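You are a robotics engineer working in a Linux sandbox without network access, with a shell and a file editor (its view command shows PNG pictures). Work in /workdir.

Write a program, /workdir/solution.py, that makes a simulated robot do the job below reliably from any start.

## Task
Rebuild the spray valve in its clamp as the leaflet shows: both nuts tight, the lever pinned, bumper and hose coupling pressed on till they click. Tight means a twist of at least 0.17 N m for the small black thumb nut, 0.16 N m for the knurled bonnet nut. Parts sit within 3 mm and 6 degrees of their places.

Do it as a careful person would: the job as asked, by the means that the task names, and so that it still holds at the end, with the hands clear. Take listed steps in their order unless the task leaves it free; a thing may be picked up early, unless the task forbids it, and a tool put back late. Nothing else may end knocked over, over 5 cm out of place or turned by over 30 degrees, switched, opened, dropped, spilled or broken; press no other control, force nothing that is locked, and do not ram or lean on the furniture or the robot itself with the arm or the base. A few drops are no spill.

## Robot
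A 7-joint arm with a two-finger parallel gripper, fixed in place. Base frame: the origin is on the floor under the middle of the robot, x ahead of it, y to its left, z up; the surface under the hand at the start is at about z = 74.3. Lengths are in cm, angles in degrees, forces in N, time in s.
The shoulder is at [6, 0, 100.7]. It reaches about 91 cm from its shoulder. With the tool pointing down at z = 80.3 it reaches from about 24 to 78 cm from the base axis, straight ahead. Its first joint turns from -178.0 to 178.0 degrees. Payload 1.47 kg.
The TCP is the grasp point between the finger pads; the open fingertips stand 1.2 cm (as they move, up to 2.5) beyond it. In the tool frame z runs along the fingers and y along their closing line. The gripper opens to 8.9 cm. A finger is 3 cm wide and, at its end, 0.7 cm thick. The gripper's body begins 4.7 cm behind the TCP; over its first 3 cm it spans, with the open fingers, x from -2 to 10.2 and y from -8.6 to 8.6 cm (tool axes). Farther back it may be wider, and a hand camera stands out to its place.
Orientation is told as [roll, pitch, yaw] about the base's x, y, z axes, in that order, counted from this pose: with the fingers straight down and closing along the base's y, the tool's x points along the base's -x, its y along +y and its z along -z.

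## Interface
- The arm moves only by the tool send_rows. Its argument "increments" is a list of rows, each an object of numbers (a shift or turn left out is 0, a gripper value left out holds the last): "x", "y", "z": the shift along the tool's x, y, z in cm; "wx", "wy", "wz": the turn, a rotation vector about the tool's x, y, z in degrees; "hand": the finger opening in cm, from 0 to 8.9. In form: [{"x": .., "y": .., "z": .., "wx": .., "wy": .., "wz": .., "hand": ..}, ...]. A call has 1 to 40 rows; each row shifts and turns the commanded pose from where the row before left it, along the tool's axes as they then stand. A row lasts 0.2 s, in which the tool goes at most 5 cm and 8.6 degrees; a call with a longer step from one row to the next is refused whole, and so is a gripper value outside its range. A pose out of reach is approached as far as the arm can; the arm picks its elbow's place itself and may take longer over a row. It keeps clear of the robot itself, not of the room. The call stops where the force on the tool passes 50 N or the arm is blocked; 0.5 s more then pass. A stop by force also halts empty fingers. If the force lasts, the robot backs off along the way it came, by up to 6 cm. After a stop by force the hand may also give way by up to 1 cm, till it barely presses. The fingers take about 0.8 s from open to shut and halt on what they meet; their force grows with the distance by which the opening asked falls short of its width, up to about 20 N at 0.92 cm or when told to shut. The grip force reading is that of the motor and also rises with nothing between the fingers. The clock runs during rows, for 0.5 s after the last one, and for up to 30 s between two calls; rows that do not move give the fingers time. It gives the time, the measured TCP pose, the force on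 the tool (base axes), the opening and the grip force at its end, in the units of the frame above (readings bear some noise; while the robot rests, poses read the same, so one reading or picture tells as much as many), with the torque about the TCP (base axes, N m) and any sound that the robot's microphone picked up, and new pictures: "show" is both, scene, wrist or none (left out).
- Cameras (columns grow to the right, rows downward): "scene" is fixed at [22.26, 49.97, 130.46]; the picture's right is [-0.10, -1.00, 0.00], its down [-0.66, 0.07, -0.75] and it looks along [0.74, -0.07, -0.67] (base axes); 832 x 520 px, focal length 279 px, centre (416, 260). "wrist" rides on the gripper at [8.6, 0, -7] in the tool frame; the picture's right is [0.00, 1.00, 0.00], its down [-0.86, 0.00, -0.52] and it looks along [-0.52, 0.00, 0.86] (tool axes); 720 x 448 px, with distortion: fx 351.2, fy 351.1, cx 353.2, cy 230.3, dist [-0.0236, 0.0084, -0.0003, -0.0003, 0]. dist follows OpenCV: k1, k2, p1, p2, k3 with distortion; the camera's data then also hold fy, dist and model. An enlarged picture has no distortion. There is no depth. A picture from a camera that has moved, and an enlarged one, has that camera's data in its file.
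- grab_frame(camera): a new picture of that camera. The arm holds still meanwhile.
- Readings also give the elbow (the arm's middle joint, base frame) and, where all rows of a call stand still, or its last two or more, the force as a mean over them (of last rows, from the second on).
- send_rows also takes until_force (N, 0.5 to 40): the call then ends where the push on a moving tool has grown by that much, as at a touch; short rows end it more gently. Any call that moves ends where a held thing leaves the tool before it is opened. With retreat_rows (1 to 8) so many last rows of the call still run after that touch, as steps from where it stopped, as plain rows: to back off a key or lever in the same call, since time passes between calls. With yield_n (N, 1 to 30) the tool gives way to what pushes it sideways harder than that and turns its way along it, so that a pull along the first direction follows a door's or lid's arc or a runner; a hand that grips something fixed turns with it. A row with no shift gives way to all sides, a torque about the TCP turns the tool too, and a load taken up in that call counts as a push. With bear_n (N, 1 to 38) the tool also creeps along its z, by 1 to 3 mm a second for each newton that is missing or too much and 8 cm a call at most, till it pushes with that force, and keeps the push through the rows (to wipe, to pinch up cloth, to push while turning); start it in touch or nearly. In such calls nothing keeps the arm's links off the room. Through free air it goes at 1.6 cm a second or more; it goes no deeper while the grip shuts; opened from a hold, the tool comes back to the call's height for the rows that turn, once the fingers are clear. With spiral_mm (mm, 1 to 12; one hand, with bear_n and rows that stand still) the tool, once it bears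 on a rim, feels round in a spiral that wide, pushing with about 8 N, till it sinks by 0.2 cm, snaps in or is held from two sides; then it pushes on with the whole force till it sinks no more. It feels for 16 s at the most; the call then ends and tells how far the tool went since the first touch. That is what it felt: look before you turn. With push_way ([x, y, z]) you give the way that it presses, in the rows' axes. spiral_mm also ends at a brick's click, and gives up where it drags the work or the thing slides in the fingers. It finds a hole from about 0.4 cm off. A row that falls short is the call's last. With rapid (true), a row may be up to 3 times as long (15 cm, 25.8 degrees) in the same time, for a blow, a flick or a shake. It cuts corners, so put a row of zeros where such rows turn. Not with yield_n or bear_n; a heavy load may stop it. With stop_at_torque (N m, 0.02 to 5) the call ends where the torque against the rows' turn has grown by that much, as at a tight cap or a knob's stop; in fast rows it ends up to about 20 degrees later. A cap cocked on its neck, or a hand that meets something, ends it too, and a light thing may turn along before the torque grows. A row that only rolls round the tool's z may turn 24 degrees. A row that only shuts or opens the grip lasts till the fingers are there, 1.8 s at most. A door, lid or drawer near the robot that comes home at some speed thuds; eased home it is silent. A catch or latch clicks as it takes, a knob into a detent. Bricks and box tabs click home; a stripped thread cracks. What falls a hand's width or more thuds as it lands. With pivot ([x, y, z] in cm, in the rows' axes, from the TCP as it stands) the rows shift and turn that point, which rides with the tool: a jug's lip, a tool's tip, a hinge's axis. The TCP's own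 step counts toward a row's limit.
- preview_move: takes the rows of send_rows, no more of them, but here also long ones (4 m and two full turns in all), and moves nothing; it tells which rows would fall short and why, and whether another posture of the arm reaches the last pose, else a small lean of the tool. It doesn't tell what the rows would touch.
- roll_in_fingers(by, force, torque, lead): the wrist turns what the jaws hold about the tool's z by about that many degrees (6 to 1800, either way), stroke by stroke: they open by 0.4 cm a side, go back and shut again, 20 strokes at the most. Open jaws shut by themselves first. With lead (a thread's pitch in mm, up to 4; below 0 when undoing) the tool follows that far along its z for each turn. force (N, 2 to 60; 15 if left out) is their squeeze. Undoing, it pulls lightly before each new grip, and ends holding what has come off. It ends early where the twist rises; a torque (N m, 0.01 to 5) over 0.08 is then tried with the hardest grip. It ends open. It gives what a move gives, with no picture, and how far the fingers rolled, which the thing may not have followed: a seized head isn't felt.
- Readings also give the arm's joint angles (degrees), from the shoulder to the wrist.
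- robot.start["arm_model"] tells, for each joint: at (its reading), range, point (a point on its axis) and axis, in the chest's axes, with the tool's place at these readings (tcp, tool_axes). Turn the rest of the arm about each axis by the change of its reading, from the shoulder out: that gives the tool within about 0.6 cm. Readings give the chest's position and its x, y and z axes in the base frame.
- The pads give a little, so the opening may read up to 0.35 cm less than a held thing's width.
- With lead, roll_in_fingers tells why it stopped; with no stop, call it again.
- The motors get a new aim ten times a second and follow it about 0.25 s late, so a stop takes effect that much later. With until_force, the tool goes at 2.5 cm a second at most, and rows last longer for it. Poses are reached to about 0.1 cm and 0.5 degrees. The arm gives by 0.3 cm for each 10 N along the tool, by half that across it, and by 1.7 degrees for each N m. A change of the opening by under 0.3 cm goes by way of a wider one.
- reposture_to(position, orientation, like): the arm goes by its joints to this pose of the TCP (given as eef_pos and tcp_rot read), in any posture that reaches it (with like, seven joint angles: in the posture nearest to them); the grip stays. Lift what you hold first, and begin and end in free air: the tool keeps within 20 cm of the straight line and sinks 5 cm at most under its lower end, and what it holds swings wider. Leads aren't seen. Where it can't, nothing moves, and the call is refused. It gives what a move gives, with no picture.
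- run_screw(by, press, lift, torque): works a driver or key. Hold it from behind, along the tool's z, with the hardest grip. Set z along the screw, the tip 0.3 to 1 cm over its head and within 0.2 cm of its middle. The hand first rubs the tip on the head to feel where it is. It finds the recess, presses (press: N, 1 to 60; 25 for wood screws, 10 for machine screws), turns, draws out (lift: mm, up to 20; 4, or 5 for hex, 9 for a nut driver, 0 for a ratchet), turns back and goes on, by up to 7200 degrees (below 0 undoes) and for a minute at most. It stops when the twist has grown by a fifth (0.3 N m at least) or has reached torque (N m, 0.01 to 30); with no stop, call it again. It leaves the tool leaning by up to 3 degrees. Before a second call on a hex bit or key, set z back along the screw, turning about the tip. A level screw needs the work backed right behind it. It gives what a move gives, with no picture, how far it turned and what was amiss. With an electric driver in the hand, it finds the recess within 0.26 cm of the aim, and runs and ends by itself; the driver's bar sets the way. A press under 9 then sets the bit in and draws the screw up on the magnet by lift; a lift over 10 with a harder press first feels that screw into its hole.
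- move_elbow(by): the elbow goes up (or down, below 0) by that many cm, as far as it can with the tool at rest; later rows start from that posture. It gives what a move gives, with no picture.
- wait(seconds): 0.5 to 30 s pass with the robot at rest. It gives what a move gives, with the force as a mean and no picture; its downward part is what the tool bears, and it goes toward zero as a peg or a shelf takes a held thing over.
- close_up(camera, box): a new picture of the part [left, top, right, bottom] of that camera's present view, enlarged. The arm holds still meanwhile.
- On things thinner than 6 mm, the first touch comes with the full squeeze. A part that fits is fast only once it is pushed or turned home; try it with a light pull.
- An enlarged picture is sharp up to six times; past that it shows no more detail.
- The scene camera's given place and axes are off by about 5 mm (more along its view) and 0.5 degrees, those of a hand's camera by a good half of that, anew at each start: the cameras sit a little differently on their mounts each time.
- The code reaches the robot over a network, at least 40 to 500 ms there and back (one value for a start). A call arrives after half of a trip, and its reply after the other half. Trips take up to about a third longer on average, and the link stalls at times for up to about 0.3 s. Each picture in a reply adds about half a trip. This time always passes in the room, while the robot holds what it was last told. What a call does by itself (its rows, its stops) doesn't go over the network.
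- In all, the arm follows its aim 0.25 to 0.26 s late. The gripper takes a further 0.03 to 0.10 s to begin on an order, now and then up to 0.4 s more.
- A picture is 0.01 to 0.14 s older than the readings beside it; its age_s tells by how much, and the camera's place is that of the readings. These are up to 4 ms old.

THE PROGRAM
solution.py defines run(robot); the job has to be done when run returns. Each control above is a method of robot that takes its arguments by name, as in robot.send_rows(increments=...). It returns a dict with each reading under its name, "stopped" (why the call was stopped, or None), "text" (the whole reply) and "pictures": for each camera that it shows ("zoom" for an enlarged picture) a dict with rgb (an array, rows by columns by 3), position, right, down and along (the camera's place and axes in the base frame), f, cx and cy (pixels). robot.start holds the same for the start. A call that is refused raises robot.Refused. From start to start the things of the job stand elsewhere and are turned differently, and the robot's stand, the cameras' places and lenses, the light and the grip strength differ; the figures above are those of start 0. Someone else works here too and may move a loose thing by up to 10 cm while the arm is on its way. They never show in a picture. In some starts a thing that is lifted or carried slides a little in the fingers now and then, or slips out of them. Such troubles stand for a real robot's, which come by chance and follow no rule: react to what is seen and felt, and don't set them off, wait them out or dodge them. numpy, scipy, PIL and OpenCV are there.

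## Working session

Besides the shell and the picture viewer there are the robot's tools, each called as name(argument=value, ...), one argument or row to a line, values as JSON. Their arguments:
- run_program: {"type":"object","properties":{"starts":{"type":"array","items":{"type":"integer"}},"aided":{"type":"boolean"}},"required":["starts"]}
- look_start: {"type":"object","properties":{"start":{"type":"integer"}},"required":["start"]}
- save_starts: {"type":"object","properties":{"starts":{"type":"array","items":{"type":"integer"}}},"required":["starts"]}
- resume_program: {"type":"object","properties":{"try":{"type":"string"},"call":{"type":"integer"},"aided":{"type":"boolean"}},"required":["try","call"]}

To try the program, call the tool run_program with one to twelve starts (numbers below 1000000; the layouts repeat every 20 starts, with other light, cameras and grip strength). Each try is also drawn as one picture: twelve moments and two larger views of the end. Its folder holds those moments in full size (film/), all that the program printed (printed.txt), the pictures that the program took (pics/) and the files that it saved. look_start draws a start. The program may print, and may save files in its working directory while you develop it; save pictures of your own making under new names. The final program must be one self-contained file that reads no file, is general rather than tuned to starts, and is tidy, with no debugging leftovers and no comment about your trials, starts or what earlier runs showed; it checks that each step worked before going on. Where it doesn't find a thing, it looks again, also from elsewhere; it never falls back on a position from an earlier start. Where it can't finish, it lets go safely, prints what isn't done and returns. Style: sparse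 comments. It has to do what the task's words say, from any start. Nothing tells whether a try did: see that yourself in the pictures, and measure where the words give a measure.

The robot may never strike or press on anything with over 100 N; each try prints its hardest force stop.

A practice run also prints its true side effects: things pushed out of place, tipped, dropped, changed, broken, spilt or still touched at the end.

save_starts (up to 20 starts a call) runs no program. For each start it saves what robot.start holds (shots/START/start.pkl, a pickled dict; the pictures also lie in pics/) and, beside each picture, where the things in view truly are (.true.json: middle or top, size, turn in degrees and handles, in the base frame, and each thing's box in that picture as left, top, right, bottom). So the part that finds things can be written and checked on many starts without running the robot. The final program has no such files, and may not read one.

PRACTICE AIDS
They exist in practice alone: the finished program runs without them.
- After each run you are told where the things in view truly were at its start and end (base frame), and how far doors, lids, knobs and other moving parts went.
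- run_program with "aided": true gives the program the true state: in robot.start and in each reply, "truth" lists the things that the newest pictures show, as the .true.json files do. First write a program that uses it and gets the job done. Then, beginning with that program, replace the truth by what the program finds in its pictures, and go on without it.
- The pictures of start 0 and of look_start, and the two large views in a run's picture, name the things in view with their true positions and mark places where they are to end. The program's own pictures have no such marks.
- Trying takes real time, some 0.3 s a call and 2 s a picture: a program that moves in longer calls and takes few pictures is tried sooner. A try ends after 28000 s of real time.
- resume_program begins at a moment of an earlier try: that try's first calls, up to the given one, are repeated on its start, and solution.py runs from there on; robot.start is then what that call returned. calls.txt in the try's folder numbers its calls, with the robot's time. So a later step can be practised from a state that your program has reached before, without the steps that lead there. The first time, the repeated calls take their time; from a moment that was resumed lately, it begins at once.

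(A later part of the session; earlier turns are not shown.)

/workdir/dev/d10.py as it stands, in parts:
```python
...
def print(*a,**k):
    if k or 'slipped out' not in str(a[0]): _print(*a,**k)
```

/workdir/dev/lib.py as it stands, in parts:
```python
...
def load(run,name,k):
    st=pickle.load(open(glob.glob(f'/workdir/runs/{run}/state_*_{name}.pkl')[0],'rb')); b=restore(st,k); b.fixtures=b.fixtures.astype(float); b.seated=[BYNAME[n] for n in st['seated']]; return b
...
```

```bash
cd /workdir/dev; cat p7_job.py; cat d0.py dbg.py d10.py mk.sh
```

```text
# ---------------------------------------------------------------- the job

PROBES = [(0, 0), (0.09, 0), (-0.09, 0), (0, 0.07), (0, -0.07), (0.18, 0), (-0.18, 0),
          (0.08, 0.08), (-0.08, -0.08), (0.08, -0.08), (-0.08, 0.08), (0.28, 0), (-0.28, 0), (0, 0.15), (0, -0.15),
          (0.39, 0), (-0.39, 0)]
PITCHES = {THUMB_NUT: 1.0, BONNET_NUT: 1.5}
PROOF_TORQUES = (0.28, 0.28, 0.28, 0.21, 0.21)
CLICKING = (BUMPER, COUPLING)


class Hand:
    """Takes a part, keeps track of it in the fingers and lets it go."""

    def __init__(self, arm, bench):
        self.arm, self.bench = arm, bench
        self.part = self.plan = self.held = None

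    def pick(self, part, plan, way_out):
        arm, bench = self.arm, self.bench
        tool = plan.start @ plan.grasp
        height = fingertip(plan.opening) - (tool.inv() @ plan.start)(part.points)[:, 2].min()
        arm.travel(tool + -tool.axis * (height + 1.0), hand=plan.opening, until_force=8)
        arm.settle(tool + -tool.axis * (height + 1.0), 0.2)
        view = arm.picture(plan.start(part.centre), part.radius + 1.2)
        fit = fit_part([view], part, plan.start, [0.15] * 3 + [0] * 3, 0.3, bench.screens(part, plan.start(part.centre)[2] - arm.level))
        if fit.length > 3 * part.radius and fit.quality < 0.25:
            raise Trouble(f"the {part.name} is no longer where it was")
        arm.move(tool, step=0.5, until_force=5)
        arm.settle(tool, 0.11)
        if not arm.at(tool, 0.35):
            raise Trouble(f"the fingers met something near the {part.name}")
        arm.grip(0)
        if not -0.5 < arm.opening - plan.width < 0.15:
            raise Trouble(f"the fingers did not close on the {part.name}")
        self.part, self.plan = part, plan
        self.held = Pose(arm.pose.inv()(plan.start.p) * [1, 0, 1], plan.grasp.R.T)
        del bench.places[part]
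        if way_out.any() and not self.move(tool + Z * way_out[2], tool + way_out, step=0.5, until_force=15):
            self.release()
            raise Trouble(f"the {part.name} is stuck")
        self.move(tool + way_out + -tool.axis * 3, step=1, rest=0)

    def check_hold(self):
        arm, part = self.arm, self.part
        if arm.opening < self.plan.width / 2 or "left the tool" in str(arm.stopped):
            below = arm.pose(self.held(part.centre))
            below[2] = self.bench.level_at(below)
            pose = Pose(below, self.bench.valve.R) @ part.rests[0]
            self.bench.places[part] = pose + flat(below - pose(part.centre))
            self.part = None
            raise Trouble(f"the {part.name} slipped out")

    def move(self, *poses, **options):
        free = self.arm.move(*poses, **options)
        self.check_hold()
        return free

    def carry(self, pose):
        try:
            self.arm.glide(pose)
        finally:
            self.check_hold()

    def measure(self):
        """Corrects the part's pose in the fingers from a picture."""
        arm, part = self.arm, self.part
        view = arm.picture(arm.pose(self.held(part.centre)), part.radius + 1.0)
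        expected = view.tool @ self.held
        fit = fit_part([view], part, expected, [0.1, 0.02, 0.03, 3 * (part is GASKET), 0, 0], 0.22)
        loose = fit_part([view], part, expected, [0.3, 0.02, 0.3, 3 * (part is GASKET), 8, 0], 0.55)
        fit = loose if loose.quality > fit.quality + 0.2 else fit
        if fit.quality > 0.45 and fit.length > 3 and part is not LEVER:
            self.held = view.tool.inv() @ fit.pose

    def tool_at(self, goal, short=0.0):
        return goal @ (self.held.inv() + short * Z)

    def short_of(self, goal):
        return float((goal.inv() @ self.arm.pose)(self.held.p)[2])

    def regrip(self, goal):
        """Lets a part that its seat already guides line up with it."""
        arm, short = self.arm, self.short_of(goal)
        arm.grip(self.plan.width + 0.6)
        arm.grip(0)
        self.check_hold()
        self.held = arm.pose.inv() @ goal @ Pose(short * Z)

    def release(self, back=4.0):
        arm = self.arm
        arm.grip(self.plan.width + 0.9)
        self.part = None
        arm.move(arm.pose + -arm.pose.axis * back, step=1.5)

    def slide(self, part, start, end):
        arm = self.arm
        arm.travel(start + -start.axis * 5, hand=0, until_force=8)
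        arm.move(start, step=0.5, until_force=4)
        if arm.at(start):
            arm.move(end, step=0.3, until_force=6)
            self.bench.places[part] += flat(arm.pose.p - start.p) * 0.85
            arm.move(arm.pose + -0.4 * unit(end.p - start.p), rest=0)
        arm.move(arm.pose + -arm.pose.axis * 4, step=1.5)

    def set_down(self, goal):
        part, tool = self.part, self.tool_at(goal)
        self.carry(tool + 0.8 * Z)
        self.move(tool + -0.9 * Z, step=0.2, until_force=3)
        self.bench.places[part] = goal
        self.release()


class Job:
    def __init__(self, robot):
        self.arm = Arm(robot)
        self.bench = Bench(self.arm)
        self.hand = Hand(self.arm, self.bench)
        self.shunned, self.misses = [], 0
        self.brought, self.fast = set(), set()

    def take(self, planner, plan):
        self.shunned.append(plan.start @ plan.grasp)
        self.misses += 1
        self.hand.pick(planner.part, plan, planner.way_out(plan))
        self.shunned.pop()
        self.misses = self.bench.troubles[planner.part] = 0

    def neighbours(self, part, pose, reach):
        """The loose parts within reach of the part at this pose, the nearest first."""
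        body = cKDTree(pose(part.points)[:, :2])
        gaps = [(body.query(place(other.points)[:, :2])[0].min(), other) for other, place in self.bench.places.items()
                if other is not part and other not in self.bench.seated]
        return [other for gap, other in sorted(gaps, key=first) if gap < reach]

    def put_aside(self, part):
        pose = self.bench.locate(part)
        planner = Planner(self.bench, part, self.shunned)
        plan = planner.to_bench(pose)
        if plan:
            self.take(planner, plan)
            self.hand.set_down(plan.goal)
        return bool(plan)

    def clear_way(self, part):
        """Moves aside the loose parts that this one, once seated, would shut in."""
        bench, seat = self.bench, self.bench.valve @ part.seat
        for other in self.neighbours(part, seat, 3.5):
            later = Planner(bench, other, added=seat(part.points)).to_bench(bench.places[other])
            if not later or later.cost > 8:
                self.put_aside(other)

    def fetch(self, part, pose):
        """Takes the part in a grip that suits its seat; where it lies badly, it is moved first."""
        for _ in range(5):
            pose = pose or self.bench.locate(part)
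            planner = Planner(self.bench, part, self.shunned)
            direct = planner.to_seat(pose)
            detour = planner.to_bench(pose) if not direct or direct.cost > 8 else None
            plan = direct if direct and not (detour and detour.cost + 3 < direct.cost) else detour
            stroke = planner.stroke(pose) if not plan or self.misses > 2 else None
            if stroke:
                self.shunned.append(stroke[0])
                self.misses = 1
                self.hand.slide(part, *stroke)
            elif plan:
                self.take(planner, plan)
                if plan is direct:
                    return plan.goal
                self.hand.set_down(plan.goal)
            elif not any(map(self.put_aside, self.neighbours(part, pose, 6))):
                raise Trouble(f"the fingers have no way to the {part.name}")
            pose = None
        raise Trouble(f"the {part.name} could not be taken in a useful grip")

    def feed(self, goal):
        """Feels the held part into its seat; gives the seat as it was felt."""
        arm, hand, part = self.arm, self.hand, self.hand.part
        sideways = abs(goal.axis[2]) < 0.5
        hand.carry(hand.tool_at(goal, part.entry + 0.8) + Z * (2.5 if sideways else 3.7))
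        hand.measure()
        short, force = part.entry + 0.3, 10 if part is SLEEVE else 6
        for probe in PROBES:
            aim = goal + goal.R @ [*probe, 0]
            hand.move(hand.tool_at(aim, short), step=1.5)
            arm.settle(hand.tool_at(aim, short))
            hand.move(hand.tool_at(aim, part.drop - {SPRING: 0, STEM: 0.55}.get(part, 0.3)), step=0.2, until_force=force)
            if part is STEM and hand.short_of(goal) < -0.35:
                self.undo(SPRING)
                raise Trouble("the stem feels no spring under it")
            if hand.short_of(goal) < part.drop + part.leeway:
                return aim
            if part is SLEEVE and hand.short_of(goal) < 5.5:
                hand.regrip(goal)
            short = hand.short_of(goal) + 0.3
            hand.move(hand.tool_at(aim, short), rest=0)
        self.shunned.append(arm.pose)
        if part is PIN:
            self.undo(LEVER)
        raise Trouble(f"the {part.name} did not go in")

    def undo(self, part):
        self.bench.seated.remove(part)
        (self.brought if part is SPRING else self.fast).discard(part)

    def press_home(self, goal):
        arm, hand, part = self.arm, self.hand, self.hand.part
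        forces = [10, 16, 22, 30]
        while "snap" not in arm.heard and "click" not in arm.heard:
            if not forces:
                raise Trouble(f"the {part.name} did not click")
            hand.move(hand.tool_at(goal, -0.3 - forces[0] / 10), step=0.15, until_force=forces.pop(0))
        self.fast.add(part)
        home = hand.short_of(goal)
        hand.move(hand.tool_at(goal, home + (0.4 if part is COUPLING else 0.15)), rest=2)
        if hand.short_of(goal) > 0.3:
            self.fast.remove(part)
            raise Trouble(f"the {part.name} came off again")
        hand.move(hand.tool_at(goal, home))

    def nest_lever(self, goal):
        """Slides the lever's eye, just clear of the fork's floor, up to the backstop."""
        hand = self.hand
        tool = hand.tool_at(goal, hand.short_of(goal) + 0.07)
        hand.move(tool, rest=2)
        hand.move(tool + -0.9 * self.bench.valve.R[:, 0], step=0.1, until_force=5)
        self.fast.add(LEVER)

    def tighten(self, nut, short):
        arm, width = self.arm, nut.holds[0].width
        grasp = Pose(Z * (0.3 + fingertip(width)), DOWN)
        tool = min((pose @ grasp for pose in rolled(nut, self.bench.valve @ nut.seat)),
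                   key=lambda pose: abs(arm.twist(pose) - 180))
        arm.travel(tool + 3 * Z, hand=width + 1.0)
        arm.move(tool + short * Z, until_force=5)
        arm.settle(tool + short * Z)
        for _ in range(4):
            arm.call("roll_in_fingers", by=900, lead=PITCHES[nut] * (arm.pose.p[2] > tool.p[2]), torque=0.2)
            if arm.stopped:
                break
        for torque in PROOF_TORQUES:
            if abs(arm.call("roll_in_fingers", by=60, torque=torque)["fingers rolled"]) < 6 and "twist" in str(arm.stopped):
                self.fast.add(nut)
                break
        arm.move(arm.pose + 4 * Z)

    def insert(self, part, pose):
        arm, bench, hand = self.arm, self.bench, self.hand
        goal = self.fetch(part, pose)
        self.brought.add(part)
        self.fast.discard(part)
        arm.heard = ""
        goal = self.feed(goal + 0.2 * bench.valve.R[:, 0] * (part is LEVER))
        if part in CLICKING:
            self.press_home(goal)
        if part is LEVER:
            self.nest_lever(goal)
        bench.places[part] = bench.valve @ part.seat
        hand.release()

    def advance(self, part):
        """Looks how far the part has got and does what it needs next."""
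        bench, pose = self.bench, None
        if part in self.brought:
            pose = bench.at_seat(part)
        else:
            self.clear_way(part)
        short = bench.short_of_seat(part, pose) if pose else np.inf
        if short < 0.3 and (part in self.fast or part not in (*PITCHES, *CLICKING, LEVER)):
            bench.places[part] = bench.valve @ part.seat
            bench.seated.append(part)
        elif part in PITCHES and short < part.drop + 0.25:
            self.tighten(part, short)
        else:
            if pose:
                bench.places[part] = pose
            self.insert(part, pose if short < np.inf else None)

    def recover(self):
        """Backs out of a failed step and sets down what the fingers hold."""
        arm, hand = self.arm, self.hand
        if not hand.part:
            arm.grip(arm.opening + 1.0)
            arm.move(arm.pose + -arm.pose.axis * 3)
            return
        part, plan = hand.part, hand.plan
        engaged = norm(hand.tool_at(plan.goal).p - arm.pose.p) < part.entry + 0.5
        if engaged and not hand.move(hand.tool_at(plan.goal, part.entry + 0.8), step=0.5, until_force=15):
            hand.release()
        else:
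            hand.set_down(Planner(self.bench, part).spare_place(plan))

    def left(self):
        return [part for part in PARTS if part not in self.bench.seated]

    def persist(self, step):
        """Does the step; after trouble, gets the hand free again."""
        for action in (step, self.recover, self.recover, self.recover):
            try:
                action()
                return action is step
            except Trouble as trouble:
                print(f"Trouble: {trouble}.")
        raise GiveUp("the hand did not get free")

    def assemble(self):
        for step in (self.bench.find_valve, self.bench.survey):
            if not any(self.persist(step) for _ in range(3)):
                raise GiveUp("the bench could not be surveyed")
        steps = dict.fromkeys(PARTS, 0)
        while self.left():
            part = self.left()[0]
            steps[part] += 1
            if steps[part] > 12:
                raise GiveUp(f"the {part.name} would not go into its place")
            self.bench.troubles[part] += not self.persist(lambda: self.advance(part))

    def stand_clear(self):
        if self.hand.part:
            self.hand.release()
        self.arm.rise()


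def run(robot):
    job = Job(robot)
    try:
        job.assemble()
        print("The valve is rebuilt.")
    except GiveUp as reason:
        print(f"Stopped: {reason}. Not done: {', '.join(part.name for part in job.left())}.")
    try:
        job.stand_clear()
    except Trouble as trouble:
        print(f"The hand may not be clear: {trouble}.")

import pickle, re
np.set_printoptions(precision=2, suppress=True, linewidth=200)
_log = open('log.txt', 'w')
N = [0]; TRUTH = {}; FRAME = [Pose()]
def LOG(*a):
    print(*a, file=_log, flush=True)
_call = Arm.call
def _logged(self, name, **a):
    reply = _call(self, name, **a)
    N[0] += 1
    for t in reply.get('truth') or []: TRUTH[t['name']] = t
    if 'eef_pos' in reply:
        q = FRAME[0].inv() @ self.pose
        yaw, tilt = yaw_of(q.R), tilt_of(q.R)
        opts = {k: (np.round(v, 2).tolist() if k != 'increments' else len(v)) for k, v in a.items() if k != 'show'}
        extra = {k: v for k, v in reply.items() if k not in ('stopped','text','time','eef_pos','tcp_rot','contact_force','moment','grip_width','gripper_force','joint angles','elbow','chest position','chest axes','pictures','truth') and 'joints allow' not in k}
        LOG(N[0], reply['time'], name[:4], str(opts).replace("'increments': ", '').replace("'", ''), q.p, round(yaw, 1), tilt[:2].round(1), 'F', (self.force @ FRAME[0].R).round(1), 'Mz', reply['moment'][2], 'w', self.opening, reply['gripper_force'], np.round(self.joints).astype(int).tolist(), self.stopped or '', extra or '')
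    else:
        LOG(N[0], name)
    return reply
Arm.call = _logged
def pack(v, bal):
    return dict(png=cv2.imencode('.png',(v.rgb/bal).round().clip(0,255).astype(np.uint8))[1].tobytes(), distance=v.f/v.density, f=v.f, cx=v.centre[0]+.5, cy=v.centre[1]+.5, cam=(v.camera.p,v.camera.R), tool=(v.tool.p,v.tool.R), opening=v.opening, bal=bal)
import sys
_fit_part=fit_part
def fit_part(views, part, guess, *a, **k):
    fit=_fit_part(views, part, guess, *a, **k)
    tag=sys._getframe(1).f_code.co_name
    if tag in ('pick','measure'):
        d=guess.inv()@fit.pose; t=TRUTH.get(TNAMES[part]); c=tc(part,fit.pose)
        LOG('  #',tag,part.name,'q%.2f L%.1f'%(fit.quality,fit.length),guess.R.T@(fit.pose(part.centre)-guess(part.centre)),turn_of(d.R).round(1),'true-fit',t and guess.R.T@(t['centre']-c-[0,0,.14]), t and {k:v for k,v in t.items() if k not in('name','centre','size','box','yaw','foot_top_z')} or '')
        with open('notes.pkl','ab') as f: pickle.dump(dict(tag=tag,n=N[0],part=part.name,views=[pack(v,BAL[0].balance) for v in views],fit=(fit.pose.p,fit.pose.R),q=fit.quality,guess=(guess.p,guess.R),truth=dict(TRUTH),valve=(FRAME[0].p,FRAME[0].R)),f)
    return fit
def tc(part,pose):
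    p=np.concatenate([m.points for m in part.meshes]); return pose((p.min(0)+p.max(0))/2)
_short=Hand.short_of
def _s(self,goal):
    s=_short(self,goal)
    if LASTN[0]!=N[0]: LOG('  # short',self.part.name,round(s,2),'side',(goal.inv()@self.arm.pose)(self.held.p)[:2],'F',(self.arm.force@goal.R).round(1))
    LASTN[0]=N[0]; return s
LASTN=[0]; Hand.short_of=_s
_pick=Hand.pick
def _p(self,part,plan,way):
    a,g=plan.start@plan.grasp,plan.goal@plan.grasp
    LOG('  # plan',part.name,'cost %.1f'%plan.cost,'at',FRAME[0].inv()(plan.start.p),'ax',plan.start.axis@FRAME[0].R,'tilts %.0f %.0f'%(angle(a.axis,-Z),angle(g.axis,-Z)),'grasp',plan.grasp.p,'way',way@FRAME[0].R)
    return _pick(self,part,plan,way)
Hand.pick=_p
_sl=Hand.slide
def _s2(self,part,a,b):
    LOG('  # plan stroke',part.name,FRAME[0].inv()(a.p),'by',(b.p-a.p)@FRAME[0].R,'axis',a.axis@FRAME[0].R); return _sl(self,part,a,b)
Hand.slide=_s2
TNAMES=dict(zip(PARTS,['face gasket','spray face','small black thumb nut','rubber bumper','valve spring','valve stem','knurled bonnet nut','grip sleeve','hose coupling','squeeze lever','pivot pin']))
BAL=[None]
def save_state(job,tag):
    b,a=job.bench,job.arm
    pickle.dump(dict(n=N[0],valve=(b.valve.p,b.valve.R),mat=b.mat,front=b.front,fix=b.fixtures.astype(np.float32),places={p.name:(q.p,q.R) for p,q in b.places.items()},
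        seated=[p.name for p in b.seated],cradles={p.name:q.astype(np.float32) for p,q in b.cradles.items()},he=a.mount_error,bal=a.balance,off=a.offset(),shoulder=a.shoulder,part=None),open(f'state_{N[0]}_{tag}.pkl','wb'))
STATE=None
def begin(robot):
    if STATE is None:
        job=Job(robot); BAL[0]=job.arm; job.bench.find_valve(); FRAME[0]=job.bench.valve; job.bench.survey(); return job
    import base64,zlib
    st=pickle.loads(zlib.decompress(base64.b64decode(STATE))); by={p.name:p for p in PARTS}
    robot.start.setdefault('arm_model',dict(point=[[6.,0,0]]))
    job=Job(robot); b,a=job.bench,job.arm; BAL[0]=a
    b.valve=FRAME[0]=Pose(*st['valve']); a.level=b.valve.p[2]; b.mat,b.front,b.fixtures=st['mat'],st['front'],st['fix'].astype(float)
    b.places={by[n]:Pose(*q) for n,q in st['places'].items()}; b.seated=[by[n] for n in st['seated']]; b.cradles={by[n]:q.astype(float) for n,q in st.get('cradles',{}).items()}
    a.mount_error,a.balance,a.offsets,a.shoulder=st['he'],st['bal'],[st['off']],st['shoulder']; a.note(robot.start); N[0]=st['n']
    return job
def TR(part):
    t=TRUTH.get(TNAMES[part])
    return t and (FRAME[0].inv()(t['centre']).round(2).tolist(),{k:v for k,v in t.items() if k not in('name','centre','size','box','yaw','foot_top_z')})
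_at=Bench.at_seat
def _a(self,part):
    views=[]; look=self.arm.look; fits=[]
    def lk(*a,**k): views.append(look(*a,**k)); return views[-1]
    global fit_part
    fp=fit_part
    def f(*a,**k): fits.append(fp(*a,**k)); return fits[-1]
    self.arm.look=lk; fit_part=f
    try: pose=_at(self,part)
    finally: del self.arm.look; fit_part=fp
    seat=self.valve@part.seat; g=seat.inv()@(pose or seat); t=TRUTH.get(TNAMES[part])
    LOG('  # at_seat',part.name,' '.join('%.2f/%.0f'%(f.quality,f.length) for f in fits[:5]),pose and (g(part.centre)-part.centre),pose and turn_of(g.R).round(1),'true',t and seat.R.T@(t['centre']-tc(part,seat)-[0,0,.14]),t and t.get('tilt'))
    with open('notes.pkl','ab') as f: pickle.dump(dict(tag='at_seat',n=N[0],part=part.name,views=[pack(v,self.arm.balance) for v in views],fit=((pose or seat).p,(pose or seat).R),q=max([x.quality for x in fits],default=0),truth=dict(TRUTH),valve=(FRAME[0].p,FRAME[0].R)),f)
    return pose
Bench.at_seat=_a
_insp=Bench.inspect
def _i(self,part,guess,*a):
    views=[]; look=self.arm.look
    def lk(*a,**k): views.append(look(*a,**k)); return views[-1]
    self.arm.look=lk
    try: s,pose=_insp(self,part,guess,*a)
    finally: del self.arm.look
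    t=TRUTH.get(TNAMES[part]); V=self.valve.inv()
    LOG('  # inspect',part.name,'guess',V(guess(part.centre)).round(1),'s%.2f'%s,pose and V(tc(part,pose)).round(2),pose and 'tilt %.0f'%angle(pose.axis,Z),'true',t and (V(t['centre'])-[0,0,.14]).round(2),t and t.get('tilt'))
    with open('notes.pkl','ab') as f: pickle.dump(dict(tag='inspect',n=N[0],part=part.name,views=[pack(v,self.arm.balance) for v in views],fit=((pose or guess).p,(pose or guess).R),guess=(guess.p,guess.R),q=s,truth=dict(TRUTH),valve=(FRAME[0].p,FRAME[0].R)),f)
    return s,pose
Bench.inspect=_i
_adv=Job.advance; SAVED=set()
def _ad(self,part):
    if part not in SAVED: SAVED.add(part); save_state(self,part.name.replace(' ','')); LOG('  # ==',part.name)
    try: return _adv(self,part)
    except (Trouble,GiveUp) as e: LOG('  # TROUBLE',e); raise
Job.advance=_ad
_job=Job
def dev_run(robot):
    global Job
    job=begin(robot); job.bench.find_valve=job.bench.find_valve_done=lambda:None
    survey=job.bench.survey
    def once(*a):
        job.bench.survey=survey
    job.bench.survey=once
    Job=lambda r:job
    try: _run(robot)
    finally: Job=_job
    save_state(job,'end')
def safe_run(robot):
    import traceback
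    try: dev_run(robot)
    except Exception as e: print('CRASH',repr(e),[(f.name,f.lineno) for f in traceback.extract_tb(e.__traceback__)][-6:])
_run=run; run=safe_run
DROP=None; SALT=1
_feed=Job.feed; DROPPED=set(); RNG=[None]
def _f(self,goal):
    arm,hand=self.arm,self.hand; part=hand.part
    if RNG[0] is None: RNG[0]=np.random.default_rng([int(1000*abs(self.bench.valve.p[0])),SALT])
    if part not in DROPPED and (DROP is None or part.name in DROP):
        DROPPED.add(part); rng=RNG[0]; u=rng.random(); late=u<.25; frac=rng.random() if late else 1-rng.random()**1.5*.8; calls=[0]
        def send(rows,**o):
            calls[0]+=1
            if calls[0]==1+late:
                k=max(1,min(len(rows)-1,int(frac*len(rows)))); rows=[dict(r) for r in rows[:k+2]]+[{}]
                n=int(rng.integers(0,7)) if (k>4 or late) and part in (SPRING,STEM,BONNET_NUT,LEVER,PIN,COUPLING) else 0; a=rng.random()*6.28; t=dict(wx=7*np.cos(a),wy=7*np.sin(a))
                rows=rows[:k]+[t]*n+[dict(t,hand=hand.plan.width+.5)]+[{}]*3+[{q:-v for q,v in t.items()}]*(n+1)
                for r in (rows[:k+n+4],rows[k+n+4:]): Arm.send(arm,r)
                del arm.send
                arm.grip(0); LOG('  # DROP',part.name,FRAME[0].inv()(arm.pose.p).round(1))
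                try: hand.check_hold()
                finally: save_state(self,'drop'+part.name.replace(' ',''))
            else: Arm.send(arm,rows,**o)
        arm.send=send
        def carry(pose):
            try: arm.glide(pose)
            finally: arm.__dict__.pop('send',None); del hand.carry
        hand.carry=carry
    return _feed(self,goal)
Job.feed=_f
_loc=Bench.locate
def _l(self,part):
    t=TR(part)
    if t and (t[0][2]<-3 or t[0][1]>20): raise GiveUp('gone')
    return _loc(self,part)
Bench.locate=_l
def _asm(self):
    steps=dict.fromkeys(PARTS,0); b=self.bench
    if STATE: DROPPED.add(self.left()[0]); b.troubles[self.left()[0]]=1
    while self.left():
        part=self.left()[0]; steps[part]+=1
        try:
            if steps[part]>6: raise GiveUp('too many steps')
            b.troubles[part]+=not self.persist(lambda:self.advance(part))
        except GiveUp as e:
            print('FAILED',part.name,e,TR(part)); b.seated.append(part); b.places[part]=b.valve@part.seat
            if part in (SPRING,STEM):
                for p in (STEM,LEVER,PIN):
                    if p not in b.seated: b.seated.append(p); b.places.setdefault(p,b.valve@p.seat)
            if part is LEVER: b.seated.append(PIN); b.places.setdefault(PIN,b.valve@PIN.seat)
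Job.assemble=_asm
_print=print
def print(*a,**k):
    if k or 'slipped out' not in str(a[0]): _print(*a,**k)
#!/bin/bash
# mk.sh script [state.pkl]
cd /workdir/dev; cat p[0-9]_*.py dbg.py $1 > ../solution.py
if [ -n "$2" ]; then python3 -c "
import base64,zlib,sys
print('STATE=%r'%base64.b64encode(zlib.compress(open('$2','rb').read())).decode())" >> ../solution.py; fi
python3 -c "import ast;ast.parse(open('../solution.py').read())"
```

```bash
cd /workdir; ls; ls tries 2>/dev/null | tail -12; cat dev/lg.sh dev/ctx.sh dev/dr2.sh dev/ed.py; grep -l "refused" tries/*/printed.txt 2>/dev/null | tail
```

```text
dev
pics
runs
shots
solution.py
start0
#!/bin/bash
# lg.sh run from [to]
awk -v a=$2 -v b=${3:-99999} '{ if ($1+0>0) n=$1+0; if (n>=a && n<=b) print }' /workdir/runs/$1/log.txt | grep -v -E '^[0-9]+ close_up|^(time|eef_pos|tcp_rot|contact_force|moment|grip_width|gripper_force|joint angles|elbow|chest)' | sed -e "s/ {position.*} \[/ [/" -e "s/{'mean force'[^}]*}//" -e 's/  */ /g' -e 's/\[ /[/g' | if [ -z "$J" ]; then sed -E 's/ \[(-?[0-9]+, ){6}-?[0-9]+\]//'; else cat; fi | cut -c1-${W:-230}
#!/bin/bash
# ctx.sh run pattern before [after] [count]
grep -m ${5:-1} -B$3 -A${4:-0} -E "$2" /workdir/runs/$1/log.txt | grep -v close_up | sed -e 's/  */ /g' -e 's/\[ /[/g' -e "s/{'mean force'[^}]*}//" -e "s/ {position.*} \[/ [/" -e 's/ Mz [-0-9.]*//' -e "s/{'stops so far[^}]*}//" -e 's/the commanded pose is now.*//' | cut -c1-${W:-200}
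#!/bin/bash
# dr2.sh run : only what follows drops, in brief
grep -E '# (DROP|plan|TROUBLE)' /workdir/runs/$1/log.txt | sed -e 's/  */ /g' -e 's/\[ /[/g' -e 's/ grasp .*way/ way/' -e 's/ way \[-\?0\. -\?0\. -\?0\.\]//' -e 's/ # //' -e 's/ tilts / t/' -e 's/ cost / c/' | grep -v 'slipped out' | awk '/^DROP/{d=1;name=$2; printf "\n%s:",$2; next} /^plan/{ if (!d) next; if ($2!=name && $2!="stroke") next; sub(/^plan [a-z ]+ c/,"c"); sub(/^plan /,"") } {printf " | %s",substr($0,1,75)}'; echo
def sub(f,*pairs):
    s=open(f).read()
    for a,b in pairs:
        assert s.count(a)>=1,(f,a)
        s=s.replace(a,b)
    open(f,'w').write(s)
def between(f,a,b,new):
    s=open(f).read(); i=s.index(a); j=s.index(b,i) if b else len(s)
    open(f,'w').write(s[:i]+new+s[j:])
```

```bash
cd /workdir; ls runs | tail -8; grep -l "refused" runs/03*/printed.txt; for r in runs/038*; do echo $r; grep -c . $r/log.txt; done; python3 - <<'E'
import re,glob,numpy as np
J=[]
for f in glob.glob('runs/031*/log.txt'):
    for l in open(f):
        if ' repo ' in l:
            m=re.findall(r'\[((?:-?\d+, ){6}-?\d+)\]',l)
            if m: J.append([int(x) for x in m[-1].split(',')])
J=np.array(J); print(len(J)); print(np.percentile(J,[0,2,25,50,75,98,100],axis=0).round())
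import pickle
st=pickle.load(open('shots/0/start.pkl','rb')); print({k:v for k,v in st['arm_model'].items()})
E
```

```text
036_start8
037_start205
037_start310
037_start416
038_start509
038_start614
038_start711
038_start806
runs/038_start614/printed.txt
runs/038_start806/printed.txt
runs/038_start509
1071
runs/038_start614
927
runs/038_start711
1333
runs/038_start806
1594
721
[[ -94.  -36.  -43.   46.  -30.   39. -126.]
 [ -61.  -25.  -22.   56.  -21.   45. -114.]
 [ -32.    9.   -4.   77.   -1.   58.  -44.]
 [  -8.   22.    0.   96.    0.   62.    0.]
 [  26.   34.    3.  112.    2.   69.   49.]
 [  55.   47.   22.  145.   27.   80.  119.]
 [  77.   56.   48.  155.   37.  120.  138.]]
{'at': [66.78, -34.86, -32.45, 125.22, -17.92, 85.46, -139.31], 'range': [[-175.0, 175.0], [-116.0, 118.0], [-175.0, 175.0], [-3.0, 181.0], [-175.0, 175.0], [-95.0, 178.0], [-175.0, 175.0]], 'point': [[6.0, 0.0, 0.0], [6.0, 0.0, 0.0], [-0.6, -15.39, 24.04], [3.42, -13.16, 26.57], [31.3, 7.68, 31.21], [31.3, 7.68, 31.21], [37.07, 12.63, 21.51]], 'axis': [[0.0, 0.0, 1.0], [-0.919, 0.3943, 0.0], [-0.2254, -0.5253, 0.8206], [-0.602, 0.7373, 0.3066], [0.7558, 0.65, -0.0792], [-0.6521, 0.7582, -0.0001], [0.0001, -0.0001, -1.0]], 'slides': [False, False, False, False, False, False, False], 'tcp': [37.07, 12.63, 6.53], 'tool_axes': [[-1.0, 0.0, -0.0001], [0.0, 1.0, -0.0001], [0.0001, -0.0001, -1.0]]}
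```

```bash
cd /workdir; cat runs/038_start614/printed.txt | cut -c1-250 | tail -12; echo; cat runs/038_start806/printed.txt | cut -c1-250 | tail -12; W=220 dev/ctx.sh 038_start806 'TROUBLE reposture' 8 1
```

```text
Trouble: the arm did not get there (None).
Trouble: reposture_to was refused: it found no way there; nothing moved.
Trouble: reposture_to was refused: it found no way there; nothing moved.
Trouble: reposture_to was refused: it found no way there; nothing moved.
Trouble: reposture_to was refused: it found no way there; nothing moved.
FAILED lever the hand did not get free ([3.49, -12.59, 26.35], {'tilt': 98})
The valve is rebuilt.

Trouble: the fingers did not close on the stem.
Trouble: the lever could not be taken in a useful grip.
Trouble: reposture_to was refused: it found no way there; nothing moved.
Trouble: reposture_to was refused: it found no way there; nothing moved.
Trouble: reposture_to was refused: it found no way there; nothing moved.
FAILED lever too many steps ([11.17, -0.03, 9.01], {'tilt': 1})
The valve is rebuilt.
 # inspect lever guess [16.8 -16.4 1.1] s0.63 [15.54 -19.35 0.81] tilt 79 true [15.58 -19.43 0.67] 79
937 2072.1 repo [18.54 -23.68 18.3 ] -170.1 [0.1 -0.1] F [-0.7 -0.2 -0.7] w 8.85 0.1 [-45, -8, -3, 133, -1, 55, 32] 
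939 2074.8 repo [13.91 -2.63 18.34] -110.1 [0.1 -0.1] F [0.3 -1.1 -0.6] w 8.85 0.0 [-29, 17, 0, 102, 0, 61, -8] 
 # inspect lever guess [16.8 -16.2 1.1] s0.43 [15.52 -19.41 0.71] tilt 78 true [15.58 -19.43 0.67] 79
 # plan lever cost 10.0 at [14.57 -21.1 0.7 ] ax [-0.86 0.47 0.19] tilts 39 58 grasp [-0.26 -2.32 0. ] way [0. 0. 0.]
 # TROUBLE reposture_to was refused: it found no way there; nothing moved
941 2079.2 send {2} [13.8 -2.52 18.37] -110.1 [0. -0.2] F [-0.3 -0.2 0.4] w 8.85 0.0 [-29, 17, 0, 102, 0, 61, -8] 
```

```bash
cd /workdir; W=200 dev/ctx.sh 038_start614 'TROUBLE the arm did not get there \(None\)' 14 6 5 | tail -24; ls runs/038_start614 | head -40 | tr '\n' ' '; grep -n -A3 "TROUBLE reposture" runs/038_start806/log.txt | grep -c . ; W=170 dev/ctx.sh 038_start806 'TROUBLE reposture' 1 0 5 | grep plan
```

```text
 # inspect spring guess [6. -18.4 0.9] s0.60 [6.07 -18.22 0.91] tilt 0 true [6.03 -18.38 0.91] 0
 # plan spring cost 2.5 at [6.07 -18.22 0. ] ax [0. -0. 1.] tilts 0 0 grasp [0. 0. 3.39] way [0. 0. 0.]
323 832.5 repo [6.14 -18.25 18.03] 152.1 [-0.1 0.2] F [-0.1 -0.8 -0.5] w 8.84 0.0 [28, 2, -1, 122, 0, 56, 100] 
324 839.6 send {9, until_force: 8} [6.06 -18.24 5.19] 151.8 [-0.2 0.1] F [-0.4 0. 0.1] w 2.6 0.1 [27, 16, 0, 129, 0, 36, 100] 
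 # pick spring q0.63 L10.4 [0.03 0.01 0.06] [0. 0. 0.] true-fit [-0.08 0.16 -0.05] {'tilt': 0}
326 842.3 send {5, until_force: 5} [6.03 -18.26 3.48] 151.8 [-0.2 0.1] F [0.4 -0.2 0.2] w 2.6 0.0 [27, 18, 0, 129, 0, 33, 100] 
327 844.0 send {2} [6.03 -18.26 3.49] 151.8 [-0.2 0.1] F [-0.2 0.1 0.1] w 1.14 27.1 [27, 18, 0, 129, 0, 33, 100] 
328 845.4 send {3} [6.13 -18.21 6.46] 151.8 [-0.2 0.1] F [0.2 0.1 -0.8] w 1.14 26.9 [27, 14, 0, 128, 0, 38, 100] 
329 853.3 send {35} [10.04 0.04 15.42] -0.1 [-0.1 -0.1] F [0.2 0.4 0. ] w 1.14 27.2 [13, 43, 25, 70, -18, 71, -97] 
330 855.2 send {9} [9.87 0. 15. ] 0.1 [-11.9 4.6] F [0.1 0.1 0.1] w 1.14 27.3 [24, 67, 22, 25, -18, 102, -102] {'out of reach, approached as far as the arm can': 'row 5 (row 5: the arm is stretched; s
331 856.9 send {4} [9.96 -0.11 15.17] 0.0 [14.5 -5.8] F [0.1 0.1 -0.1] w 1.14 26.6 [7, 31, 27, 95, -22, 43, -92] 
332 858.2 send {2} [9.95 -0.1 15.15] 0.0 [14.4 -5.7] F [0.4 -0.1 0.2] w 1.14 27.0 [7, 31, 27, 95, -22, 43, -92] 
 # DROP spring [10. -0.1 15.2]
 # TROUBLE the arm did not get there (None)
333 865.5 send {32} [8.04 -15.91 15.57] 165.2 [-0.2 0.4] F [0.4 0.9 -0.1] w 1.14 26.9 [26, 9, 0, 117, 0, 54, 85] 
334 867.9 send {8} [8.05 -16.04 4.87] 165.3 [-0.1 0.3] F [0.4 0.7 -0.1] w 1.14 27.3 [26, 20, 0, 123, 1, 37, 85] 
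335 870.6 send {10, until_force: 3} [8.05 -16.02 3.47] 165.3 [-0.1 0.3] F [-0.2 0.1 0.5] w 1.14 26.7 [26, 22, 0, 123, 1, 36, 85] stopped in row 9: the force on the tool changed by as much as was asked
336 872.1 send {2} [8.05 -16.02 3.47] 165.3 [-0.1 0.3] F [0.3 0.1 -0.3] w 2.09 0.1 [26, 22, 0, 123, 1, 36, 85] 
337 873.8 send {4} [7.93 -15.95 7.32] 165.3 [-0.1 0.3] F [0.6 0.5 0.6] w 2.09 0.0 [26, 17, 0, 122, 1, 41, 85] 
338 875.6 send {5} [8.04 -15.84 17.96] 165.3 [-0.1 0.3] F [-0.4 -0.4 -0.8] w 2.09 0.0 [26, 8, 0, 115, 0, 57, 85] 
calls.txt film film.png log.txt notes.pkl pics printed.txt solution.py state_115_dropsprayface.pkl state_201_thumbnut.pkl state_215_dropthumbnut.pkl state_262_bumper.pkl state_275_dropbumper.pkl state_318_spring.pkl state_332_dropspring.pkl state_378_stem.pkl state_392_dropstem.pkl state_494_bonnetnut.pkl state_507_dropbonnetnut.pkl state_536_sleeve.pkl state_53_gasket.pkl state_551_dropsleeve.pkl state_593_coupling.pkl state_607_dropcoupling.pkl state_650_lever.pkl state_686_droplever.pkl state_68_dropgasket.pkl state_747_end.pkl state_99_sprayface.pkl 14
 # plan lever cost 10.0 at [14.57 -21.1 0.7 ] ax [-0.86 0.47 0.19] tilts 39 58 grasp [-0.26 -2.32 0. ] way [0. 0. 0.]
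 # plan lever cost 13.0 at [14.56 -21.11 0.7 ] ax [-0.86 0.47 0.19] tilts 39 58 grasp [-3.28 -2.5 0. ] way [0. 0. 0.]
 # plan lever cost 15.1 at [14.58 -21.1 0.69] ax [-0.86 0.46 0.2 ] tilts 40 58 grasp [-0.28 -2.35 0. ] way [0. 0. 0.]
```

```bash
cd /workdir; J=1 W=210 dev/lg.sh 038_start614 687 747 | grep -v "repo.*w 8.8" | tail -22; J=1 W=210 dev/lg.sh 038_start806 936 940 | tail -5;  grep -E "^9(3[6-9]|4[0-3])" runs/038_start806/calls.txt | cut -c1-300
```

```text
725 1806.0 send {10} [11.1 -11.96 3.4 ] 5.0 [-0.1 -0.1] F [0.1 0.1 -0.7] Mz -0.01 w 1.17 27.2 [15, 30, 10, 111, -8, 40, -110] 
726 1808.0 send {10, until_force: 3} [11.14 -11.84 2.57] 5.0 [-0.1 -0.1] F [-0.4 1.1 0.8] Mz -0.01 w 1.17 27.1 [15, 31, 10, 111, -8, 39, -110] stopped in row 6: the force on the tool changed by as much as was a
727 1809.5 send {2} [11.14 -11.84 2.57] 5.0 [-0.1 -0.1] F [-0.5 0.4 0.3] Mz 0.01 w 2.0 0.1 [15, 31, 10, 111, -8, 39, -110] 
728 1811.2 send {4} [11.13 -11.97 6.58] 5.0 [-0.1 -0.1] F [-0.4 0.1 0.1] Mz 0.0 w 2.0 0.0 [14, 26, 11, 110, -7, 44, -111] 
729 1813.2 send {5} [11.16 -12.03 17.98] 5.0 [-0.1 -0.1] F [-0.1 0.3 -0.9] Mz 0.01 w 2.0 0.1 [12, 16, 13, 104, -4, 60, -113] 
730 1815.5 repo [3.36 -22.57 18.28] 5.5 [0.5 0.2] F [-0.7 -0.3 0.9] Mz -0.01 w 2.0 0.0 [27, -7, 1, 132, 1, 55, -112] 
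731 1818.7 send {5} [3.36 -22.59 18.28] 5.5 [0.5 0.1] F [0.8 0.4 -0.8] Mz 0.01 w 8.88 0.0 [27, -7, 1, 132, 1, 55, -112] 
 # inspect lever guess [5.9 -12.4 0.2] s0.74 [9.25 -11.98 0.58] tilt 180 true [9.22 -12.09 0.61] 180
 # plan lever cost 7.5 at [11.24 -11.81 0.58] ax [0. 0. -1.] tilts 60 52 grasp [1.28 -0. -2.04] way [0. 0. 0.]
736 1842.9 send {13, until_force: 8} [2.68 -12.66 6.74] -175.1 [5.1 -59.8] F [0.6 -0.1 0.2] Mz 0.0 w 2.52 0.0 [86, 36, -36, 118, -54, 52, 136] 
 # pick lever q0.92 L15.0 [-0.01 -0. 0.01] [0. 0. 0.] true-fit [0.05 -0.1 -0.04] {'tilt': 180}
738 1848.0 send {18, until_force: 5} [10.02 -11.92 2.6 ] -175.1 [5.1 -59.8] F [0.2 -0.2 0.1] Mz 0.0 w 2.52 0.1 [79, 45, -39, 116, -57, 41, 139] 
739 1849.6 send {2} [10. -11.9 2.61] -175.0 [5.2 -59.9] F [-0.1 -0.3 0.7] Mz 0.0 w 1.21 27.1 [79, 45, -39, 116, -57, 41, 139] 
740 1851.2 send {4} [7.36 -12.16 4.12] -175.0 [5.2 -59.8] F [-0.1 0.6 -1.6] Mz 0.0 w 1.17 27.5 [82, 42, -39, 118, -56, 45, 138] 
741 1860.1 send {40} [1.98 -10.74 25.81] -62.5 [-16.5 -8.5] F [-0.5 0.5 -0.8] Mz 0.0 w 1.17 26.6 [175, -43, -110, 75, -44, 106, -12] 
742 1861.3 send {11} [2.32 -10.65 25.75] -58.8 [-18.4 -11.4] F [-0.4 0.8 -0.4] Mz 0.0 w 1.17 26.3 [176, -59, -89, 70, -64, 122, -8] {'out of reach, approached as far as the arm can': 'row 2 (row 2: joint 1 at i
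 # TROUBLE reposture_to was refused: it found no way there; nothing moved
743 1863.4 send {13} [2.36 -10.72 25.82] -58.7 [-18.2 -11.2] F [1.1 0.2 -0.3] Mz 0.0 w 1.17 26.9 [175, -59, -89, 71, -64, 122, -9] {'out of reach, approached as far as the arm can': 'row 4 (row 4: joint 1 at it
744 1865.4 send {13} [2.4 -10.72 25.8 ] -58.1 [-18.5 -11.5] F [0.1 -0.5 -0.9] Mz -0.03 w 1.17 27.3 [176, -58, -91, 71, -63, 121, -10] {'out of reach, approached as far as the arm can': 'row 4 (row 4: joint 1 at
745 1867.4 send {13} [2.39 -10.72 25.77] -58.1 [-18.6 -11.5] F [-0.4 -0.8 -1.1] Mz 0.0 w 1.17 27.0 [176, -58, -91, 70, -63, 121, -10] {'out of reach, approached as far as the arm can': 'row 4 (row 4: joint 1 at
746 1869.2 send {2} [2.38 -10.73 25.78] -57.6 [-18.5 -11.6] F [-0.1 0.7 0.8] Mz -0.01 w 2.1 0.1 [176, -58, -91, 71, -63, 121, -10] 
747 1870.2 send {4} [2.33 -10.75 26.24] -57.7 [-18.1 -11.6] F [-0.2 0.4 -0.5] Mz 0.02 w 2.1 0.1 [175, -55, -93, 71, -60, 119, -11] {'out of reach, approached as far as the arm can': 'row 1 (row 1: joint 1 at it
937 2072.1 repo [18.54 -23.68 18.3 ] -170.1 [0.1 -0.1] F [-0.7 -0.2 -0.7] Mz 0.04 w 8.85 0.1 [-45, -8, -3, 133, -1, 55, 32] 
939 2074.8 repo [13.91 -2.63 18.34] -110.1 [0.1 -0.1] F [0.3 -1.1 -0.6] Mz 0.0 w 8.85 0.0 [-29, 17, 0, 102, 0, 61, -8] 
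 # inspect lever guess [16.8 -16.2 1.1] s0.43 [15.52 -19.41 0.71] tilt 78 true [15.58 -19.43 0.67] 79
 # plan lever cost 10.0 at [14.57 -21.1 0.7 ] ax [-0.86 0.47 0.19] tilts 39 58 grasp [-0.26 -2.32 0. ] way [0. 0. 0.]
 # TROUBLE reposture_to was refused: it found no way there; nothing moved
936 2066.1 s close_up
937 2072.1 s reposture_to
938 2072.3 s close_up
939 2074.8 s reposture_to
940 2075.0 s close_up
941 2079.2 s send_rows
942 2080.5 s send_rows
943 2081.7 s reposture_to
```

```bash
cd /workdir; grep -l "FAILED thumb" runs/03*/printed.txt; r=$(grep -l "FAILED thumb" runs/03*/printed.txt | tail -1 | cut -d/ -f2); grep -E " roll |# (at_seat|short|inspect|plan) thumb|DROP thumb" runs/$r/log.txt | head -22 | sed -e 's/  */ /g' -e 's/\[ /[/g' | sed -E 's/ \[(-?[0-9]+, ){6}-?[0-9]+\]//' | cut -c1-260; ls runs/$r | grep thumb
```

```text
runs/037_start205/printed.txt
runs/037_start310/printed.txt
runs/037_start416/printed.txt
runs/038_start509/printed.txt
 # inspect thumb nut guess [3.6 -5.9 0.7] s0.79 [3.58 -5.93 0.59] tilt 0 true [3.66 -5.9 0.59] 0
 # plan thumb nut cost 3.4 at [3.58 -5.93 0. ] ax [0. 0. 1.] tilts 0 0 grasp [-0.96 0. 2.64] way [0. 0. 0.]
 # DROP thumb nut [1. 0.1 16.4]
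 # at_seat thumb nut 0.15/26 0.11/26 0.09/26 None None true [-8.46 -26.32 -8.7 ] 180
 # inspect thumb nut guess [0.2 -0.4 0.6] s0.00 None None true [-8.46 -26.32 0.29] 180
 # inspect thumb nut guess [-8.5 -26.3 0.5] s0.48 [-8.58 -26.35 0.29] tilt 0 true [-8.46 -26.32 0.29] 180
 # inspect thumb nut guess [-8.6 -26.4 0.3] s0.52 [-8.55 -26.37 0.29] tilt 0 true [-8.46 -26.32 0.29] 180
 # inspect thumb nut guess [16.8 -4.8 0.6] s0.00 None None true [-8.46 -26.32 0.29] 180
 # inspect thumb nut guess [-8.7 -23.2 7.6] s0.50 [-8.51 -26.39 0.29] tilt 0 true [-8.46 -26.32 0.29] 180
 # inspect thumb nut guess [-8.5 -26.4 0.3] s0.48 [-8.53 -26.37 0.29] tilt 0 true [-8.46 -26.32 0.29] 180
 # inspect thumb nut guess [-8.5 -26.4 0.3] s0.51 [-8.54 -26.37 0.29] tilt 0 true [-8.46 -26.32 0.29] 180
 # inspect thumb nut guess [-8.5 -26.3 0.5] s0.54 [-8.56 -26.38 0.29] tilt 0 true [-8.46 -26.32 0.29] 180
 # inspect thumb nut guess [-8.6 -26.4 0.3] s0.66 [-8.54 -26.39 0.29] tilt 0 true [-8.46 -26.32 0.29] 180
 # plan thumb nut cost 2.4 at [-8.54 -26.39 -0.3 ] ax [-0. 0. 1.] tilts 10 10 grasp [0.74 0. 2.84] way [0. 0. 0.]
 # short thumb nut 0.23 side [0.05 0.06] F [-0.4 -0.1 0. ]
 # at_seat thumb nut 0.71/26 0.69/26 0.71/26 [0.02 -0.03 -0.01] [-1.1 0.8 0. ] true [0.14 0.04 -0. ] 180
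227 497.9 roll {by: 900, lead: 1.0, torque: 0.2} [0.01 0.04 11.18] 79.1 [0.2 0.1] F [-0.2 0.1 0.6] Mz 0.0 w 3.74 0.0 {'mean force': [-0.07, -0.14, -0.12], 'fingers rolled': 900.0, 'strokes': 6}
228 557.8 roll {by: 900, lead: 0.0, torque: 0.2} [0.01 -0.09 11.34] 88.8 [0.6 0.3] F [-0.2 -0.2 -0.4] Mz 0.01 w 3.74 0.1 {'mean force': [0.25, 0.18, 0.14], 'fingers rolled': 890.0, 'strokes': 6}
229 617.2 roll {by: 900, lead: 1.0, torque: 0.2} [0.06 -0.1 11.36] 88.0 [0.9 0.3] F [-0. -0.1 0. ] Mz 0.0 w 3.74 0.0 {'mean force': [0.1, -0.22, -0.04], 'fingers rolled': 900.0, 'strokes': 6}
230 677.0 roll {by: 900, lead: 1.0, torque: 0.2} [0.01 -0.04 11.65] 87.7 [1.3 -0.1] F [-0.4 0.4 0.2] Mz 0.0 w 3.73 0.0 {'mean force': [-0.09, -0.1, 0.19], 'fingers rolled': 900.0, 'strokes': 6}
231 690.1 roll {by: 60, torque: 0.28} [0.03 -0.02 11.69] 88.7 [1.3 -0.2] F [0.4 0.3 -0.2] Mz 0.02 w 3.76 0.1 {'mean force': [-0.02, -0.07, 0.04], 'fingers rolled': 60.0, 'strokes': 1}
232 703.4 roll {by: 60, torque: 0.28} [0.06 -0.09 11.68] 89.9 [1.4 -0.4] F [0.2 -0.5 0.4] Mz 0.02 w 3.65 0.1 {'mean force': [-0.26, -0.11, 0.11], 'fingers rolled': 60.0, 'strokes': 1}
state_144_thumbnut.pkl
state_157_dropthumbnut.pkl
```

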